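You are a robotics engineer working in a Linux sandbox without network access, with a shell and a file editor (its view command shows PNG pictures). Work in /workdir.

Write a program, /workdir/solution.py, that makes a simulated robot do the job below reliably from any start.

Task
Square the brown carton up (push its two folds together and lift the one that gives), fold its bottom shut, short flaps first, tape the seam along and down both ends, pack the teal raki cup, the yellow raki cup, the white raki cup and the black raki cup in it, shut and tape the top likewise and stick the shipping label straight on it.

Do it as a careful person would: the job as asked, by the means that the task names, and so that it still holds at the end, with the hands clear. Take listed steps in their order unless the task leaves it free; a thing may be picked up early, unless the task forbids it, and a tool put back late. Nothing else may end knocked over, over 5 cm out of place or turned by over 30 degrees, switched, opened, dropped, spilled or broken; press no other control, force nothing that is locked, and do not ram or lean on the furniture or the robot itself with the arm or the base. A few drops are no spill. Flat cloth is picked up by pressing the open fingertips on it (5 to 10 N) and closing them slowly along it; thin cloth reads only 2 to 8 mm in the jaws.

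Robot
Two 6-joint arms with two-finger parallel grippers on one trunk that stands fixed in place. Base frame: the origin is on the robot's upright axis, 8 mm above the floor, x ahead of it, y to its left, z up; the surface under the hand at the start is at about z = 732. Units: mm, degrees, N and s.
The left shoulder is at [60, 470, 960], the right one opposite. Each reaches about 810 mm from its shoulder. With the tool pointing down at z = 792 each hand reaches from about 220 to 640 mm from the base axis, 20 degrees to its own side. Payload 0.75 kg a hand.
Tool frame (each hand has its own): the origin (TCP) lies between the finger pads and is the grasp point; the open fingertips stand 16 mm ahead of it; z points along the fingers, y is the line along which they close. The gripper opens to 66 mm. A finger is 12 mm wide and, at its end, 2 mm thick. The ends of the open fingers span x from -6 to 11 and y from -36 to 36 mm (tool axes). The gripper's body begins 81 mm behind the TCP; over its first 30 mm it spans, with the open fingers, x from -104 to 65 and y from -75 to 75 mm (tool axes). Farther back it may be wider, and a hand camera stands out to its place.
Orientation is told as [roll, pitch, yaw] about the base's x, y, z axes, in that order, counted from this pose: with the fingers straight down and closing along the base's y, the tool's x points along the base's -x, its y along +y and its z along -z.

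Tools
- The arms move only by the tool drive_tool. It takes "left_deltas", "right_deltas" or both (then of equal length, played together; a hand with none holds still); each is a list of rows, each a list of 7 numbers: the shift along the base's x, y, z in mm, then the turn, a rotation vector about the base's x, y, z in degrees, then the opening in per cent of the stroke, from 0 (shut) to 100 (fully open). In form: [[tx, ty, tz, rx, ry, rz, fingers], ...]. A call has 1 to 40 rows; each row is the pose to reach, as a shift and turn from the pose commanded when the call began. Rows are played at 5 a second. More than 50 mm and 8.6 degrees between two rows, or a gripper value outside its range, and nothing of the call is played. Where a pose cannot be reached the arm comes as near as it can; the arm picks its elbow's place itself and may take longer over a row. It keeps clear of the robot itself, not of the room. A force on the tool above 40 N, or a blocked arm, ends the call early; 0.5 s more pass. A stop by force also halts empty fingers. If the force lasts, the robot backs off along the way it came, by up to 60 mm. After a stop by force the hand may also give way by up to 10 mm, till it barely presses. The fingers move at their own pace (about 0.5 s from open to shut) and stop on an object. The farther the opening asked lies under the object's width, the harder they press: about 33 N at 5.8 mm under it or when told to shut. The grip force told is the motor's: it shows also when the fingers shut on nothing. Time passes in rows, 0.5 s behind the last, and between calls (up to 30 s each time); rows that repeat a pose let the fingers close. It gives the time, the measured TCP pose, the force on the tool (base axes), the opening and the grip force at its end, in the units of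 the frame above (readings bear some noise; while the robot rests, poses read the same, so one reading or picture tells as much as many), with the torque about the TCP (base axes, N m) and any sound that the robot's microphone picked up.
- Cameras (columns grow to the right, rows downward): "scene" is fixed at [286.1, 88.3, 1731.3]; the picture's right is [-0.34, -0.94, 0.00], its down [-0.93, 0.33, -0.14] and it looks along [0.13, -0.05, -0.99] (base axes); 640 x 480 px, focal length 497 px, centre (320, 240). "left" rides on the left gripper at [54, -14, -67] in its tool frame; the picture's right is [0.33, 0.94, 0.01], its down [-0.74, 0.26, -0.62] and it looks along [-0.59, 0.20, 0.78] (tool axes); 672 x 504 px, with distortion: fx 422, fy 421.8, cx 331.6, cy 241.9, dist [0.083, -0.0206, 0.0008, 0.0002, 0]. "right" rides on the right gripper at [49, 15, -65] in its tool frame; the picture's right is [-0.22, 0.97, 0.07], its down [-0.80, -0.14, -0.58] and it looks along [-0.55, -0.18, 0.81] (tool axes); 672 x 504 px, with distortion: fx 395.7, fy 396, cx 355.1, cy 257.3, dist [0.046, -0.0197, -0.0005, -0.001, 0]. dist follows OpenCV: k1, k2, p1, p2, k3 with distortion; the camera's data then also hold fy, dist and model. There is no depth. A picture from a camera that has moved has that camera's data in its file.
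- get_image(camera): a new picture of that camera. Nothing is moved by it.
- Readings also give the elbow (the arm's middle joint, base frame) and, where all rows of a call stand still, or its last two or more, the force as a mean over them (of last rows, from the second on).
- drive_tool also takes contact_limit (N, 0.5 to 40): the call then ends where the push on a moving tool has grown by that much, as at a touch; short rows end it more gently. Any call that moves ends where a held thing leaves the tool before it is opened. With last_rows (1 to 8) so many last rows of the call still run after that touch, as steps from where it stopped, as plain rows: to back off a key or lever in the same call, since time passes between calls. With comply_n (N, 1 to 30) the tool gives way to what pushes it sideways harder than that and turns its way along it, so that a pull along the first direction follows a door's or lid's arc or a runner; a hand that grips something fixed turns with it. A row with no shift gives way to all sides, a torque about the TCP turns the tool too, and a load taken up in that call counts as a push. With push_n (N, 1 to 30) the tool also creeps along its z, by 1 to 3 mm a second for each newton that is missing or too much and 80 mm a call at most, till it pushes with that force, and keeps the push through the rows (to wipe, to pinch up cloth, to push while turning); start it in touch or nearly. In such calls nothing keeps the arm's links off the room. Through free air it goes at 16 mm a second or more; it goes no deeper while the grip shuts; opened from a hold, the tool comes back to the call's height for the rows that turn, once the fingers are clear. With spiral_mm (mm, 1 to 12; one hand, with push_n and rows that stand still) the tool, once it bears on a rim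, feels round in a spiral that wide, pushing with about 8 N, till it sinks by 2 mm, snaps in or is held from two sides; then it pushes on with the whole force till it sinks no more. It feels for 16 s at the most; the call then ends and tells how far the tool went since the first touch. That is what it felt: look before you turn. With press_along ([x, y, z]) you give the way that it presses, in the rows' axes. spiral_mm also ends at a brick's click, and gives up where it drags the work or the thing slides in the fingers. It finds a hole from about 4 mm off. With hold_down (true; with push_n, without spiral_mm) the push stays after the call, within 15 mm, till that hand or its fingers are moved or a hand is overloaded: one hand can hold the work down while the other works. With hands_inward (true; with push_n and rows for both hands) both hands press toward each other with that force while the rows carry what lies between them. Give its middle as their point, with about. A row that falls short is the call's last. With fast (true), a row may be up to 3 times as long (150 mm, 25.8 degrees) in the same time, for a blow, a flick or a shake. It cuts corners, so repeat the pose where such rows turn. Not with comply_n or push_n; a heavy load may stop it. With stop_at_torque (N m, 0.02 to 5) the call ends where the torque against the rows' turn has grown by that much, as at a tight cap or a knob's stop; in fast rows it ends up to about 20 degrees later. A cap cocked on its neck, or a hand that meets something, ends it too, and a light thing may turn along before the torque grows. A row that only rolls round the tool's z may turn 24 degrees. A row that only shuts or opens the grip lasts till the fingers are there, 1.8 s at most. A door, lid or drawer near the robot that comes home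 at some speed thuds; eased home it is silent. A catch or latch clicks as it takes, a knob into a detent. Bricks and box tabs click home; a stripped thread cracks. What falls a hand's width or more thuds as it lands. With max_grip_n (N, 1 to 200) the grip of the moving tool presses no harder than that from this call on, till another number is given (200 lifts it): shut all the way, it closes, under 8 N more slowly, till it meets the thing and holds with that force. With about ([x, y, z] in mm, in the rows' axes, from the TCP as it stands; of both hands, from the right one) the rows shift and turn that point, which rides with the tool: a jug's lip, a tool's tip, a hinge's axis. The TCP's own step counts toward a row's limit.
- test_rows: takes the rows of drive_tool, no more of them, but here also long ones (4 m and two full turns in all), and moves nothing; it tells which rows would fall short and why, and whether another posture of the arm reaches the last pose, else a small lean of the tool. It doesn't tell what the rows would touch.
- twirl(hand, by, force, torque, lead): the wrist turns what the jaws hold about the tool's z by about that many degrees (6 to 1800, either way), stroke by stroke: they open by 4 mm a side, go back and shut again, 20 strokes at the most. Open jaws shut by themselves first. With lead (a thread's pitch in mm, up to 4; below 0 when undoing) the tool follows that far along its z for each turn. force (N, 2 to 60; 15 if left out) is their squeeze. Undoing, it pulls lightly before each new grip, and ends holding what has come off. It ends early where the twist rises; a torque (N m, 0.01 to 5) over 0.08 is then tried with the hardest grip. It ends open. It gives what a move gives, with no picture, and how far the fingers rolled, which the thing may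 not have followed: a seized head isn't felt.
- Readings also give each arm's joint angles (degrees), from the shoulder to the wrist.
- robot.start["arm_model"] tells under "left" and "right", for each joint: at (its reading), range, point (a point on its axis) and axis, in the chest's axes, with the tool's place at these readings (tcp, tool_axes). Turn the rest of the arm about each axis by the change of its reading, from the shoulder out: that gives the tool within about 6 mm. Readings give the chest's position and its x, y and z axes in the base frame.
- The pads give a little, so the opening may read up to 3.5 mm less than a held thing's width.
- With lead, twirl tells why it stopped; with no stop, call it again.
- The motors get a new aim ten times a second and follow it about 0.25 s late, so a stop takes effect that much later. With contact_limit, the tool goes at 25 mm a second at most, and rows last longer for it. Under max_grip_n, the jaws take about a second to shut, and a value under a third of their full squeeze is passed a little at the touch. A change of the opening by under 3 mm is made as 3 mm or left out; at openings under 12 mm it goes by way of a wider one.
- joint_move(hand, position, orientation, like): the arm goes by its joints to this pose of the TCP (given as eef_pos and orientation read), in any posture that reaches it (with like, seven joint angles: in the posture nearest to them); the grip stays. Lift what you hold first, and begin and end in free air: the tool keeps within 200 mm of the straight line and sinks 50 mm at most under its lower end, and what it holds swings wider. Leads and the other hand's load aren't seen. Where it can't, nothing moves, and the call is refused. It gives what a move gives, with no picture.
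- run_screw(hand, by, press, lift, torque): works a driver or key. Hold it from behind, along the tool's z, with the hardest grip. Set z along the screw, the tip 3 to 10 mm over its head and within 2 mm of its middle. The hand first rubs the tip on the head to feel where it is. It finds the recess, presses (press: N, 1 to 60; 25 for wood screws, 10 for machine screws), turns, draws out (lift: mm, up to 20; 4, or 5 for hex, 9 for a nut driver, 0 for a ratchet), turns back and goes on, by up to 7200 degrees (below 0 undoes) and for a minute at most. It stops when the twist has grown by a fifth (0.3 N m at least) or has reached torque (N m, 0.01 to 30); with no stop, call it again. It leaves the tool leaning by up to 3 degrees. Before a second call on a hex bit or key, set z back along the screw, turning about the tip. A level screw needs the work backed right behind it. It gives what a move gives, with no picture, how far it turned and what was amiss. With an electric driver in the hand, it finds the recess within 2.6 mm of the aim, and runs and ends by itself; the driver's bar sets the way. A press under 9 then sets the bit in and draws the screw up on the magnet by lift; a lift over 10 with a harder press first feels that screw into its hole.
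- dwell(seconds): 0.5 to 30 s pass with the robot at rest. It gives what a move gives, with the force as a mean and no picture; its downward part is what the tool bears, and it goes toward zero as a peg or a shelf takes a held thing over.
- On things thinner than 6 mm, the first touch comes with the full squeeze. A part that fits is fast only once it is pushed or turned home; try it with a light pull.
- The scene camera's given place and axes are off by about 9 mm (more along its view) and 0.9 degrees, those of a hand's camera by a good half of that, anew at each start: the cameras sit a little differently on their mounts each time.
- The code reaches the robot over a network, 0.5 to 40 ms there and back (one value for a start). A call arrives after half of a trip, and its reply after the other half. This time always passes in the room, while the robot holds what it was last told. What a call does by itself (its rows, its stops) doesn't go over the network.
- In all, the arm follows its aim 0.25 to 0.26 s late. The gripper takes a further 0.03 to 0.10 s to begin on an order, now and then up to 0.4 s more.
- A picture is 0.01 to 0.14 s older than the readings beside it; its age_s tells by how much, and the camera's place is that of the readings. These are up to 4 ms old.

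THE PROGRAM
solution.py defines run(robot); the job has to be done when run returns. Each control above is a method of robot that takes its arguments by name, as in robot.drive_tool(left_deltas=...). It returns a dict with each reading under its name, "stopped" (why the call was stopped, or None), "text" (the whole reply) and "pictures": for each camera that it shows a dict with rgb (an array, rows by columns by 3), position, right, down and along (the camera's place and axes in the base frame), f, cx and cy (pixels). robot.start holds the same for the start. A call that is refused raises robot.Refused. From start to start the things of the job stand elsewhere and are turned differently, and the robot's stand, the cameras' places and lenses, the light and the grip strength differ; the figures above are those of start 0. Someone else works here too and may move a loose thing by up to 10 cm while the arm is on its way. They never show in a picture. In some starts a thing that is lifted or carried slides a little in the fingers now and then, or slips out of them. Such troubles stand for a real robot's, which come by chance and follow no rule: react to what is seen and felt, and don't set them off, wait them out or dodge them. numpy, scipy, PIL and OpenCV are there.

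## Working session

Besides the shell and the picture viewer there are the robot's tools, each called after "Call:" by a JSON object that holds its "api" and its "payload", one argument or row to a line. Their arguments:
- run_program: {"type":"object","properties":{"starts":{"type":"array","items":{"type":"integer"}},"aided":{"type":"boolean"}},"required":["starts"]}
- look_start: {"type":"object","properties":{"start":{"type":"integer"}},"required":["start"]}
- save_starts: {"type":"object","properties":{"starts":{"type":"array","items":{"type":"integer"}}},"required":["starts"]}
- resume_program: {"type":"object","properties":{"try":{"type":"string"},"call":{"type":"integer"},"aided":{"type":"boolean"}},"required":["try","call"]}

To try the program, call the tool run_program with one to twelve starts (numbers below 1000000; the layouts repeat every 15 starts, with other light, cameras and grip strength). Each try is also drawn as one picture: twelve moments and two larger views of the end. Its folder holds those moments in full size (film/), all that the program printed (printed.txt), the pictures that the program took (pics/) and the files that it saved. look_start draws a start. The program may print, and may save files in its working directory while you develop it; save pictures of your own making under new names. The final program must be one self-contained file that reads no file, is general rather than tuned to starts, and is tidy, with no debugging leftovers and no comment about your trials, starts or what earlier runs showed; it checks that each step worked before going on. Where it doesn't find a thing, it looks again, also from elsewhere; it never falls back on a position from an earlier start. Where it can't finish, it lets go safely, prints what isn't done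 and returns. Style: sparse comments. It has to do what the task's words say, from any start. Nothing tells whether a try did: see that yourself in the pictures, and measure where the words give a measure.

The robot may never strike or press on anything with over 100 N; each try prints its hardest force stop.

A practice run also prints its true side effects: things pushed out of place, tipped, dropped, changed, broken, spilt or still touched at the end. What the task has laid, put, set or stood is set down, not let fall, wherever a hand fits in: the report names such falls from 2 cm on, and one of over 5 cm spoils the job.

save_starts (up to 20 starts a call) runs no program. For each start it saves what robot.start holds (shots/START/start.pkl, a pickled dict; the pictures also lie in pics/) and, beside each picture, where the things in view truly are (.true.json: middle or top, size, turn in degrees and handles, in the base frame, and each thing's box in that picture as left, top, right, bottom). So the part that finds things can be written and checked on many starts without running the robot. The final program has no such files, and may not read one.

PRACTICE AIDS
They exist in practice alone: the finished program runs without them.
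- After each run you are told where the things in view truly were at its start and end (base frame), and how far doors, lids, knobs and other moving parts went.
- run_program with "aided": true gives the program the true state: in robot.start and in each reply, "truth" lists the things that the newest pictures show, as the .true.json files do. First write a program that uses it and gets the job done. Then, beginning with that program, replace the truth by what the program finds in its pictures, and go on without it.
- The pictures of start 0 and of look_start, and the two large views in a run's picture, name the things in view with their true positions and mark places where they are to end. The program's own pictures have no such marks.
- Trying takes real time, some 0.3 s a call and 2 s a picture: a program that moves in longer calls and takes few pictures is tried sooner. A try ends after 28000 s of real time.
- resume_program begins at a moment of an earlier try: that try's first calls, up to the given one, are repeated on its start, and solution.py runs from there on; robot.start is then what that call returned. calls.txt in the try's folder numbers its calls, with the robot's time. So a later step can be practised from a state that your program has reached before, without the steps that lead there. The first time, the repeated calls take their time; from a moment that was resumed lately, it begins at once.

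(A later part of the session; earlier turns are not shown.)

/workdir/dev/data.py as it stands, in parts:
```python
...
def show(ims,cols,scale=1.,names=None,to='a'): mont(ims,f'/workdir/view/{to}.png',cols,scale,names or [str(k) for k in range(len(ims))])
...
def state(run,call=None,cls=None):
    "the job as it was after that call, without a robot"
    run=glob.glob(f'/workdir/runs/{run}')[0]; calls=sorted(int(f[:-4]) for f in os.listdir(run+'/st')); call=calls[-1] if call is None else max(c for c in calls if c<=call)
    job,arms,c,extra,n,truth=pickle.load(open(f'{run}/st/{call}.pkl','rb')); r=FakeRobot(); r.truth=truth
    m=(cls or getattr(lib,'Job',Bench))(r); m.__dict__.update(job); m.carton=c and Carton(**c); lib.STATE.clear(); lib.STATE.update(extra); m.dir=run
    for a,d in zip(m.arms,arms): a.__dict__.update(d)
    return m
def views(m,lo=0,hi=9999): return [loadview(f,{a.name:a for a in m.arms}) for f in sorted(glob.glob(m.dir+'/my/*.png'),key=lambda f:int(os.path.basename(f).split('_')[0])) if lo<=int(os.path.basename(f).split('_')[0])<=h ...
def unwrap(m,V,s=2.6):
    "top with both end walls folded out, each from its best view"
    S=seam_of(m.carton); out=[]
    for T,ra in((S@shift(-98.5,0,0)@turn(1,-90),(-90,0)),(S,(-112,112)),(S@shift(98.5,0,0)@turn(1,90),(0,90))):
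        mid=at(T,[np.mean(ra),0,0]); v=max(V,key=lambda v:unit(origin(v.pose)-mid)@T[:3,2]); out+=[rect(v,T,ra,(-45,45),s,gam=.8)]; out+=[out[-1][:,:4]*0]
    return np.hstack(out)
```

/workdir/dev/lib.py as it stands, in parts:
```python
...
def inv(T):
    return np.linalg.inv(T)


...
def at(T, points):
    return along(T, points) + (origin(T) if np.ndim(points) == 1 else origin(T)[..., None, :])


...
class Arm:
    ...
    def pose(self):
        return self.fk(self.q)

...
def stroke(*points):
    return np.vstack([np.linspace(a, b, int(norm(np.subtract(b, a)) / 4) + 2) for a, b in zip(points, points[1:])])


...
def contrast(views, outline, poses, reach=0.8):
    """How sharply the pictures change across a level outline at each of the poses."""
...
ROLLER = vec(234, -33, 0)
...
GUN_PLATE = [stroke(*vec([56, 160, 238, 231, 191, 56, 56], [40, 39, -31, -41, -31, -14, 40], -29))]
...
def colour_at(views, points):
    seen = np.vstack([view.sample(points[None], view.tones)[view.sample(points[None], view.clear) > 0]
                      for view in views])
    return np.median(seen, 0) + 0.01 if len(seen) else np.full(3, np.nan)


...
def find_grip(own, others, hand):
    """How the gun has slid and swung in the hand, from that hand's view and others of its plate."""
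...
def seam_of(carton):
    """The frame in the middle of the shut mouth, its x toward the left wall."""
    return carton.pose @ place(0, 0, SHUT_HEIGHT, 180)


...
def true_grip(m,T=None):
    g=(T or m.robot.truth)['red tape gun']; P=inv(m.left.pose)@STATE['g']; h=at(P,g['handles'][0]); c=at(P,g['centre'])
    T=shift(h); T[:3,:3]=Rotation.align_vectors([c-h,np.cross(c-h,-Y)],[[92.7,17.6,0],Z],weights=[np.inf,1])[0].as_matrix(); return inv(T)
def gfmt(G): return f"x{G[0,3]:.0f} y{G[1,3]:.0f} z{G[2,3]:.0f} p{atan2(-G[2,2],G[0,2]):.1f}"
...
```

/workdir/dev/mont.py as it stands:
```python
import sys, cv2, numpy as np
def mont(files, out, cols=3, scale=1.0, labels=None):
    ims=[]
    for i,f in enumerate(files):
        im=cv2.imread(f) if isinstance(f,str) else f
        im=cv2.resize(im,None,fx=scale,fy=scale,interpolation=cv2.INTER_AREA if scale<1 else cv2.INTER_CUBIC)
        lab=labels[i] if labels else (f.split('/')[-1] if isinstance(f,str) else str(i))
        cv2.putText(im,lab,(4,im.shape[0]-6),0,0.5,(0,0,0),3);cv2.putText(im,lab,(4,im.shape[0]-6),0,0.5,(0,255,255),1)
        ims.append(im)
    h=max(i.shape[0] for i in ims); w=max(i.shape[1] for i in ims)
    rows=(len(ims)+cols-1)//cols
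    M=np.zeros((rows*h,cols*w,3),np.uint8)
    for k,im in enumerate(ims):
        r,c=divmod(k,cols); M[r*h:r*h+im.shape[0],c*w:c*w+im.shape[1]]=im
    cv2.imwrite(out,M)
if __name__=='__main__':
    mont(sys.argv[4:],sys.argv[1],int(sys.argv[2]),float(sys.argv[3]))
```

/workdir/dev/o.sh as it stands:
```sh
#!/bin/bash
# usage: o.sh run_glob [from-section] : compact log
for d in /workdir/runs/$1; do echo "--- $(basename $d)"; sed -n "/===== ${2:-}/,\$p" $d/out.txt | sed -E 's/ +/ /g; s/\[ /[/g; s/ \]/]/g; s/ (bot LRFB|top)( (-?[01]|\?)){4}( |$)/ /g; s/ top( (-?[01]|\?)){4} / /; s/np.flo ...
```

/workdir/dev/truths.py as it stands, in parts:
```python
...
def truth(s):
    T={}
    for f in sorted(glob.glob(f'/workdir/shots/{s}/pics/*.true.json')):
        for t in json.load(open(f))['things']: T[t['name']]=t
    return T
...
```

```bash
cd /workdir && dev/o.sh '091_start30' square | cut -c1-210 | tail -32; grep -h ' carton ' runs/091_start3[234]/out.txt runs/08[4-9]*/out.txt runs/090*/out.txt | sed -E 's/ +/ /g' | cut -c1-170; cat dev/data.py
```

```text
#189 crack [9.8 -1.1 11.1 331.6 6.4] 22.3
#190 32 31.7 [460 217 732][0 0 -116]
#191 42 42.4 [448 192 732][0 0 -116]
#192 56 54.1 [433 160 732][0 0 -116]
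#193 72 68.9 [416 120 732][0 0 -116]
#198 far 135 [-1.9 -2.9 9.8]
#200 far 135 [-4.1 -4.9 12.2]
#202 far 135 [-1.7 -3.9 11.3]
#204 far 135 [-1.1 -3.2 10.1]
#206 far 135 [-3 -5.3 12]
#223 carton [405 93 802][90 0 -113] 97 [0 0 0 0] 0.94 off[-2.4 -5.8 0.1 -0.2 -0.1 -0.5] true 91 [0 0 0 0.4]
#223 ===== stand t 531.7
#229 close in 0.94
#233 led wall 80 80 100 [317 101 851][-90 1 -100] L e[0 0 2] F[-3 2 1] w2
#234 down wall 80 80 100 bot LRFB 0 -0 1 3 top -0 ? ? 2 [325 100 853][-92 0 -99] L e[9 3 16] F[3 2 13] w2
#250 carton [387 72 845][0 0 -100] 80 [23 2 2 -1] 0.91 off[-0 -1.6 0.3 -0 0 -0.4] true 80 [1.2 -0 1 0.4]
#250 ===== crease t 600.3
#257 close in 0.87
#258 short wall 80 80 100 [318 101 848][-90 0 -99] L e[1 0 0] F[1 1 1] w22 R e[0 0 0] F[0 0 1] w22
#260 short wall 88 88 92 bot LRFB 109 104 -1 -1 [315 86 848][-90 0 -100] L e[2 2 1] F[0 0 4] w22 R e[2 -2 1] F[1 -1 3] w21
#261 short wall 88 88 92 bot LRFB 56 57 -1 -1 [315 87 848][-90 0 -100] L e[1 0 1] F[0 -2 -1] w22 R e[-1 -1 0] F[2 4 -1] w22
#262 short wall 87 87 93 bot LRFB 108 104 -1 -1 [314 87 848][-90 0 -99] L e[1 1 1] F[0 0 4] w22 R e[1 -2 1] F[-1 0 3] w21
#263 short wall 87 87 93 bot LRFB 57 58 -1 -1 [315 87 848][-90 0 -100] L e[1 0 2] F[0 -1 -2] w22 R e[-1 -1 -1] F[3 4 0] w22
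#264 short wall 87 87 93 bot LRFB 57 55 -1 -1 [315 87 848][-90 0 -100] L e[1 -2 3] F[2 -1 0] w22 R e[-2 -1 0] F[2 3 0] w22
#264 ===== hold t 647.5
#267 held wall 87 87 93 bot LRFB 57 99 -1 -1 [317 92 848][-90 0 -99] L e[-1 1 -1] F[-1 0 0] w66 R e[0 1 3] F[0 -1 5] w60
#270 both wall 88 88 92 bot LRFB 106 106 -1 -1 top ? -0 2 0 [318 91 848][-90 0 -100] L e[3 3 -3] F[2 -1 4] w66 R e[-1 1 -1] F[-1 0 2] w60
#271 span wall 88 88 92 bot LRFB 106 107 -1 -1 top ? -0 2 0 [318 91 848][-90 0 -100] L e[2 3 -4] F[1 -1 5] w66 R e[-1 1 0] F[2 2 -1] w60
#271 ===== long t 674.6
#274 pinch 55 wall 88 88 92 bot LRFB 106 107 -1 -1 top ? -0 2 0 [317 92 848][-90 0 -100] R e[2 -1 0] F[-1 -1 1] w0
#274 FAILED a long flap was missed ['fold_long_flaps1682', 'take1659']
#275 END t 680.6 cpu 40
#177 carton [349 171 737][ 90 0 -64] 2 [0. 0. 0. 0.] 0.99 off[ 0.9 -0.7 0. 0. -0.1 0. ] true 2 [ 0. -0.1 0.5 0. ]
#199 carton [362 134 737][ 90 0 -118] 2 [0. 0. 0. 0.] 0.99 off[ 0.9 -0.8 0. 0. 0.2 0.1] true 2 [0. 0. 0. 0.]
#251 carton [366 122 804][ 90 0 -117] 90 [0. 0. 0. 0.] 0.98 off[ 1.6 -0.6 0.2 0. -0. -0.3] true 90 [0. 0. 0.4 0. ]
#278 carton [385 75 847][ 0 0 -97] 83 [ 4. 1. -6. 1.] 0.95 off[ 3.2 -0.1 0.1 0. 0. 0.2] true 84 [ 0.6 0. -6.7 0. ]
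#343 carton [399 86 847][ 0 0 -134] 89 [51. 85. 50. 90.] 0.97 off[ 2.6 -1.1 0.1 0. 0. 0.3] true 90 [49.2 86.7 48.4 86.7]
#373 carton [399 85 847][ 0 0 -133] 88 [51. 82. 52. 88.] 0.97 off[ 3.3 -2.2 0. -0.1 0.1 0.4] true 90 [49.2 86.7 48.4 86.7]
#428 carton [399 86 847][ 0 0 -133] 87 [92. 95. 85. 91.] 0.98 off[ 2.6 -0.1 0.1 -0. -0. 0.2] true 89 [90.2 89.9 90.3 89.9]
#453 carton [417 67 804][ 90 0 -111] 90 [-2. 4. 1. 2.] 0.98 off[ 1.2 -0.6 0.2 0. 0.1 0. ] true 91 [0. 0. 0.2 0.4]
#479 carton [354 -5 778][ 0 0 -104] 90 [ 3. 1. -4. 1.] 0.97 off[ 2.6 -0.9 0.2 -0. -0. 0.3] true 91 [ 1.3 0. -4.6 0.4]
#153 carton [415 96 747][ 90 0 -116] 2 [0. 0. 0. 0.] 0.97 off[-0.6 0.2 0. 0. 0.2 0.2] true 2 [-0. 0. 0. 0.4]
#204 carton [414 95 815][ 90 0 -113] 91 [0. 0. 0. 0.] 0.95 off[-0.5 -0.9 0.2 0. 0.1 0.4] true 91 [0. 0. 0. 0.4]
#230 carton [387 70 858][ 0 0 -99] 86 [14. 2. -2. 2.] 0.92 off[ 0.2 -1. 0.1 -0. -0. 1. ] true 87 [ 0.6 0. -4.9 0.4]
#147 carton [374 43 736][ 90 0 -125] 2 [0. 0. 0. 0.] 0.98 off[ 0. -0.1 0. 0. 0. -0.2] true 2 [0. 0. 0. 0.]
#199 carton [409 85 804][ 90 0 -122] 92 [0. 0. 0. 0.] 0.97 off[ 0.6 -0.7 0.1 -0. -0. -0.2] true 92 [ 0. -0.1 1.1 0. ]
#226 carton [383 82 847][ 0 0 -107] 90 [ 2. 1. -5. -3.] 0.91 off[ 0.2 -0.9 0.5 -0. 0.1 -0.2] true 90 [ 0.9 -0.1 -6. 0.1]
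#291 carton [399 83 847][ 0 0 -134] 89 [48. 84. 50. 95.] 0.95 off[ 0.9 0.1 0.5 -0. -0. 0.1] true 90 [49.3 86.8 49.2 86.8]
#320 carton [382 94 849][ 0 0 -137] 91 [46. 76. 49. 87.] 0.93 off[ 0.4 -2.2 -0.1 -0. -0. 0.7] true 90 [45. 86.3 45. 86.3]
#379 carton [382 94 849][ 0 0 -137] 91 [84. 92. 92. 89.] 0.93 off[-0.4 -0.5 -0.1 0. 0. -0.1] true 90 [90.3 89.9 90.3 89.9]
#412 carton [403 44 807][ 90 0 -106] 90 [ 6. -4. -2. 3.] 0.88 off[ 32.9 -10.8 -43. 23.5 86.9 -1. ] true 90 [ 0. -0.1 0. 1.5]
#443 carton [312 1 781][ 0 0 -98] 90 [ 2. -7. 2. 3.] 0.94 off[ 0.5 -0.1 -66.6 -25.7 -175.7 -0.7] true 90 [0. 1.4 0. 1.4]
#411 carton [402 42 807][ 90 0 -109] 90 [ 7. -6. -5. 4.] 0.87 off[ 33.2 -11.1 -43. 27.1 85.8 -2.2] true 90 [ 0. 0.2 0. -0. ]
#443 carton [325 4 781][ 0 0 -105] 90 [ 3. -14. -1. 1.] 0.92 off[ -1.7 -1. -69. -47.2 -173.7 -0. ] true 90 [0. 1.4 0. 1.4]
#412 carton [417 68 807][ 90 0 -112] 90 [-1. -1. 0. 1.] 0.95 off[-1. -2.8 -0.3 -0.1 -0.3 -0.6] true 90 [ 0. -0.1 0.5 -0. ]
#439 carton [352 -4 781][ 0 0 -106] 91 [ 1. -2. -4. 1.] 0.93 off[-0.3 -0.3 0.1 0. -0. -0.3] true 90 [-1. -0.1 -2.2 -0. ]
#516 carton [384 67 781][ 0 0 -99] 90 [ 0. 0. -3. 2.] 0.92 off[1. 0.1 0.2 0. 0. 0.3] true 90 [-1. -0.1 -3.4 -0. ]
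#580 carton [422 77 781][ 0 0 -130] 90 [49. 86. 49. 84.] 0.95 off[ 1.1 -0.2 -0.1 0. -0. 0.4] true 90 [48.7 86.7 48.4 86.7]
#611 carton [422 75 781][ 0 0 -130] 89 [49. 82. 51. 83.] 0.96 off[ 1.2 -2.9 -0. 0. -0. 0.3] true 90 [48.7 86.7 48.4 86.7]
#581 carton [424 79 781][ 0 0 -133] 90 [50. 89. 49. 95.] 0.95 off[ 1.2 -0.4 0.1 0. -0. 0.4] true 90 [48.7 86.7 48.5 86.7]
#613 carton [424 77 781][ 0 0 -133] 89 [49. 92. 51. 94.] 0.96 off[ 1.5 -2.5 0.1 0. -0. 0.3] true 90 [48.7 86.7 48.5 86.7]
#668 carton [423 79 781][ 0 0 -133] 89 [89. 92. 91. 90.] 0.96 off[ 1. -0. 0.1 0. -0. 0.7] true 90 [90.3 89.9 90.3 89.9]
import sys,time,glob; sys.path.insert(0,'/workdir/dev')
from lib import *
from mont import mont
import lib; sys.modules['__main__'].Arm=Arm
def data(s):
    arms,V,P,e,T=pickle.load(open(f'/workdir/dev/ck/cal{s}.pkl','rb'))
    for f in sorted(glob.glob(f'/workdir/shots/{s}/pics/*.true.json')):
        for t in json.load(open(f))['things']: T.setdefault(t['name'].replace('brown carton ',''),t)
    for v in V: v.develop()
    return arms,V,P,e,T
def truez(T): return truth_box(T)[0][2,3]
def show(ims,cols,scale=1.,names=None,to='a'): mont(ims,f'/workdir/view/{to}.png',cols,scale,names or [str(k) for k in range(len(ims))])
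class FakeRobot:
    start=pickle.load(open('/workdir/shots/7/start.pkl','rb')); Refused=KeyboardInterrupt; truth={}
    def log(s,*a): print(*a)
def state(run,call=None,cls=None):
    "the job as it was after that call, without a robot"
    run=glob.glob(f'/workdir/runs/{run}')[0]; calls=sorted(int(f[:-4]) for f in os.listdir(run+'/st')); call=calls[-1] if call is None else max(c for c in calls if c<=call)
    job,arms,c,extra,n,truth=pickle.load(open(f'{run}/st/{call}.pkl','rb')); r=FakeRobot(); r.truth=truth
    m=(cls or getattr(lib,'Job',Bench))(r); m.__dict__.update(job); m.carton=c and Carton(**c); lib.STATE.clear(); lib.STATE.update(extra); m.dir=run
    for a,d in zip(m.arms,arms): a.__dict__.update(d)
    return m
def views(m,lo=0,hi=9999): return [loadview(f,{a.name:a for a in m.arms}) for f in sorted(glob.glob(m.dir+'/my/*.png'),key=lambda f:int(os.path.basename(f).split('_')[0])) if lo<=int(os.path.basename(f).split('_')[0])<=hi]
def unwrap(m,V,s=2.6):
    "top with both end walls folded out, each from its best view"
    S=seam_of(m.carton); out=[]
    for T,ra in((S@shift(-98.5,0,0)@turn(1,-90),(-90,0)),(S,(-112,112)),(S@shift(98.5,0,0)@turn(1,90),(0,90))):
        mid=at(T,[np.mean(ra),0,0]); v=max(V,key=lambda v:unit(origin(v.pose)-mid)@T[:3,2]); out+=[rect(v,T,ra,(-45,45),s,gam=.8)]; out+=[out[-1][:,:4]*0]
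    return np.hstack(out)
```

```bash
cd /workdir && cat > /tmp/a.py <<'E'
from data import *
m=state('091_start32'); print(m.robot.truth['white raki cup'], m.robot.truth['black raki cup'])
V=views(m,480); print([v.name for v in V])
im=[]
for v in V[-3:]: im.append(v.rgb[:,:,::-1])
m2=state('091_start32',362); W=views(m2,345,364); print([v.name for v in W])
for v in W[-3:]: im.append((v.rgb[:,:,::-1]*(0.5+0.5*v.clear[...,None])).astype(np.uint8))
show(im,3,0.75)
E
ls runs/091_start32/my | tail -25 | tr '\n' ' '; rm -f runs/091_start3*/my/*fail*; cd dev && python /tmp/a.py; grep -E ' (grip|gun) ' ../runs/091_start32/out.txt ../runs/090*/out.txt ../runs/084*/out.txt | cut -c1-150
```

```text
441_l.png 445_l.json 445_l.png 449_r.json 449_r.png 453_r.json 453_r.png 458_l.json 458_l.png 468_l.json 468_l.png 472_l.json 472_l.png 475_r.json 475_r.png 479_r.json 479_r.png 484_r.json 484_r.png 497_r.json 497_r.png 510_r.json 510_r.png 515_fail_s.json 515_fail_s.png ../runs/091_start32/out.txt:#109 spot gun 27 [363 508 760][  0   0 -43] 0.48 [ 2.5  0.5 -0.2 -0.3]
../runs/091_start32/out.txt:#151 spot gun 1 [362 509 760][  0   0 -43] 0.37 [ 1.7  1.3 -0.2 -0.2]
../runs/091_start32/out.txt:#153 gun 57 21.6
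../runs/091_start32/out.txt:#348 spot gun 1 [401 582 760][  0   0 -29] 0.34 [ 1.5  1.6 -0.2 -0.4]
../runs/091_start32/out.txt:#350 gun 57 21.6
../runs/091_start32/out.txt:#361 grip x36 y-3 z-0 p33.3 0.9 true x36 y-4 z-3 p34.9
../runs/090_start1/out.txt:#586 spot gun 1 [345 454 762][ 0  0 19] 0.27 [-1.5  0.   0.4  0.4]
../runs/090_start1/out.txt:#588 gun 49 21.7
../runs/090_start1/out.txt:#600 grip x48 y-1 z3 p46.5 0.58 true x46 y-3 z0 p47.0
../runs/084_start1/out.txt:#296 spot gun 1 [342 456 762][ 0  0 19] 0.26 [-1.5  0.8  0.4  0.6]
../runs/084_start1/out.txt:#298 gun 49 21.7
../runs/084_start1/out.txt:#309 grip x48 y-1 z-3 p47.7 0.49 true x45 y-3 z1 p48.4Traceback (most recent call last):
  File "/tmp/a.py", line 1, in <module>
    from data import *
ModuleNotFoundError: No module named 'data'
```

View /workdir/view/a.png

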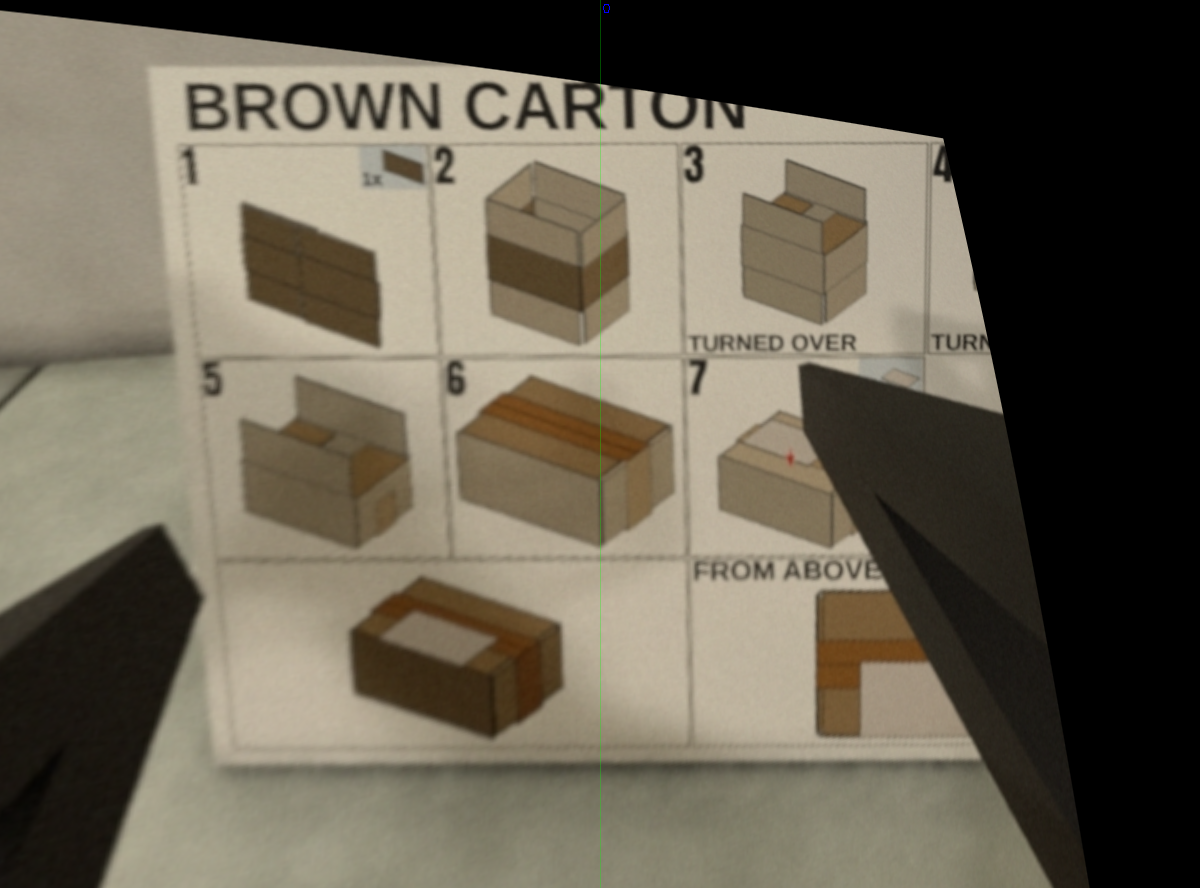

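```bash
cd /workdir && cat > p <<'E'
#!/bin/bash
# python from stdin with dev/data loaded
cd /workdir; rm -f view/a.png; (echo "from data import *"; cat) > /tmp/p.py; PYTHONPATH=/workdir/dev python /tmp/p.py 2>&1 | tail -${1:-60}
E
chmod +x p
sed -i "s/glob.glob(m.dir+'\/my\/\*.png')/glob.glob(m.dir+'\/my\/*[lr].png')/" dev/data.py
sed -n 2,99p /tmp/a.py | ./p
```

```text
Traceback (most recent call last):
  File "/tmp/p.py", line 1, in <module>
    from data import *
  File "/workdir/dev/data.py", line 2, in <module>
    from lib import *
  File "/workdir/dev/lib.py", line 4, in <module>
    import cv2
ModuleNotFoundError: No module named 'cv2'
```

View /workdir/view/a.png

```text
The path /workdir/view/a.png does not exist. Please provide a valid path.
```

```bash
cd /workdir && sed -i 's#PYTHONPATH=/workdir/dev#PYTHONPATH=/workdir/dev:$PYTHONPATH#' p; sed -n 2,99p /tmp/a.py | ./p
```

```text
{'name': 'white raki cup', 'centre': [637.0, -105.0, 757.0], 'size': [49.0, 46.0, 51.0], 'yaw': 128.0, 'tilt': 88, 'foot_top_z': [727.0, 787.0]} {'name': 'black raki cup', 'centre': [279.0, -201.0, 759.0], 'size': [49.0, 46.0, 51.0], 'yaw': -142.0, 'tilt': 0, 'foot_top_z': [734.0, 784.0]}
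['484_r', '497_r', '510_r']
['348_l', '356_r', '359_r', '361_l']
```

View /workdir/view/a.png

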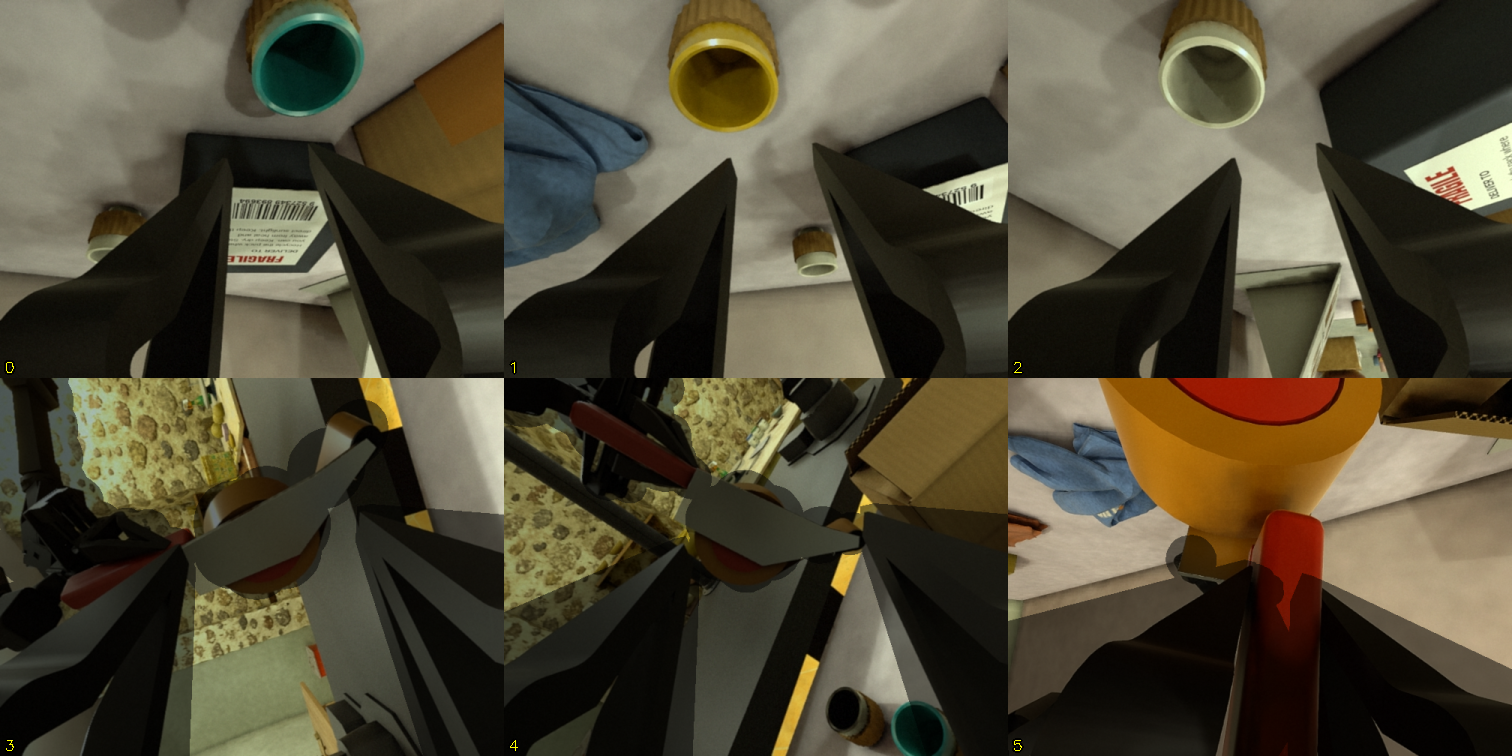

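```bash
cd /workdir && ./p <<'E'
for run,n in (('091_start32',361),('090*',600),('084*',309),('083*',311),('082*',311)):
    try: m=state(run,n)
    except Exception as e: print(run,e); continue
    W=views(m,n-12,n)[-3:]
    if len(W)<3: continue
    a=find_grip(W[2],W[:2],m.left.pose)
    m.left.held_shape=np.zeros((0,4)); W=views(m,n-12,n)[-3:]
    b=find_grip(W[2],W[:2],m.left.pose); t=true_grip(m)
    R=lambda G:at(inv(G),ROLLER)
    print(run,gfmt(a[0]),round(a[1],2),'|',gfmt(b[0]),round(b[1],2),'| true',gfmt(t),R(a[0])-R(t),R(b[0])-R(t), contrast(W[:2],GUN_PLATE,(m.left.pose@inv(b[0]))[None],2))
im=[]
for run,lo,hi in (('091_start32',410,428),('090*',650,668),('084*',360,379),('082*',360,420)):
    m=state(run,hi); V=views(m,lo,hi)[-4:]; im.append(unwrap(m,V,2))
    S=seam_of(m.carton)
    for v in V: print(run,[ (lambda c:(c[0]/c[1],c[1]/c[2]))(colour_at([v],at(S,stroke((-80,y,0),(80,y,0))))) for y in (14,45)] and np.array([(lambda c:(c[0]/c[1]*10,c[1]/c[2]*10,c[1]*10))(colour_at([v],at(S,stroke((-80,y,0),(80,y,0))))) for y in (14,45)]).ravel())
cv2.imwrite('view/a.png',np.vstack(im))
E
```

```text
091_start32 x35 y-4 z-1 p28.7 0.6 | x37 y-3 z-1 p33.4 1.77 | true x36 y-4 z-3 p34.9 [-19.3   1.8  13.1] [-6.2  3.4  3.3] [0.7]
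090* x48 y-2 z3 p45.5 0.68 | x48 y-1 z3 p46.6 1.95 | true x46 y-3 z0 p47.0 [-6.7 -2.1  4.1] [-3.5 -1.6  1.2] [0.7]
084* x46 y-1 z4 p47.5 0.78 | x46 y-1 z4 p47.9 1.63 | true x45 y-3 z1 p48.4 [-4.7  1.4  3.1] [-4.   1.4  2.3] [0.6]
083* x46 y-1 z2 p42.6 0.54 | x46 y-2 z2 p43.6 1.58 | true x44 y-4 z0 p44.6 [-7.6 -0.3  5. ] [-4.8 -0.6  3.2] [0.6]
082* x47 y-1 z3 p46.7 0.6 | x47 y-1 z3 p47.8 1.7 | true x45 y-3 z1 p48.4 [-6.9  1.7  4.5] [-4.4  1.6  1.8] [0.6]
091_start32 [12.9 23.3  6.3 14.7 94.9  5.7]
091_start32 [11.6 16.2  6.8 11.6 16.4  6.8]
091_start32 [13.9 25.4  6.2 11.6 15.1  6.8]
091_start32 [12.3 20.7  3.6 12.4 21.4  3.6]
090* [14.3 51.5  5.7 11.8 14.7  6.5]
090* [14.2 53.1  5.4 11.8 14.2  6.4]
090* [14.  19.8  6.8 11.8 12.9  7.7]
090* [14.4 24.2  6.9 11.7 12.9  8.1]
084* [14.1 50.9  6.1 11.7 14.4  7.1]
084* [14.4 55.3  5.3 11.7 14.3  6.5]
084* [14.1 19.7  6.3 11.8 13.   7.3]
084* [14.5 24.3  5.8 11.8 13.   6.8]
082* [14.2 51.4  5.6 11.7 14.5  6.6]
082* [14.3 53.3  6.  11.7 14.2  7.3]
082* [14.  19.3  6.2 11.8 13.   7.1]
082* [14.5 23.9  5.8 11.8 12.9  6.8]
```

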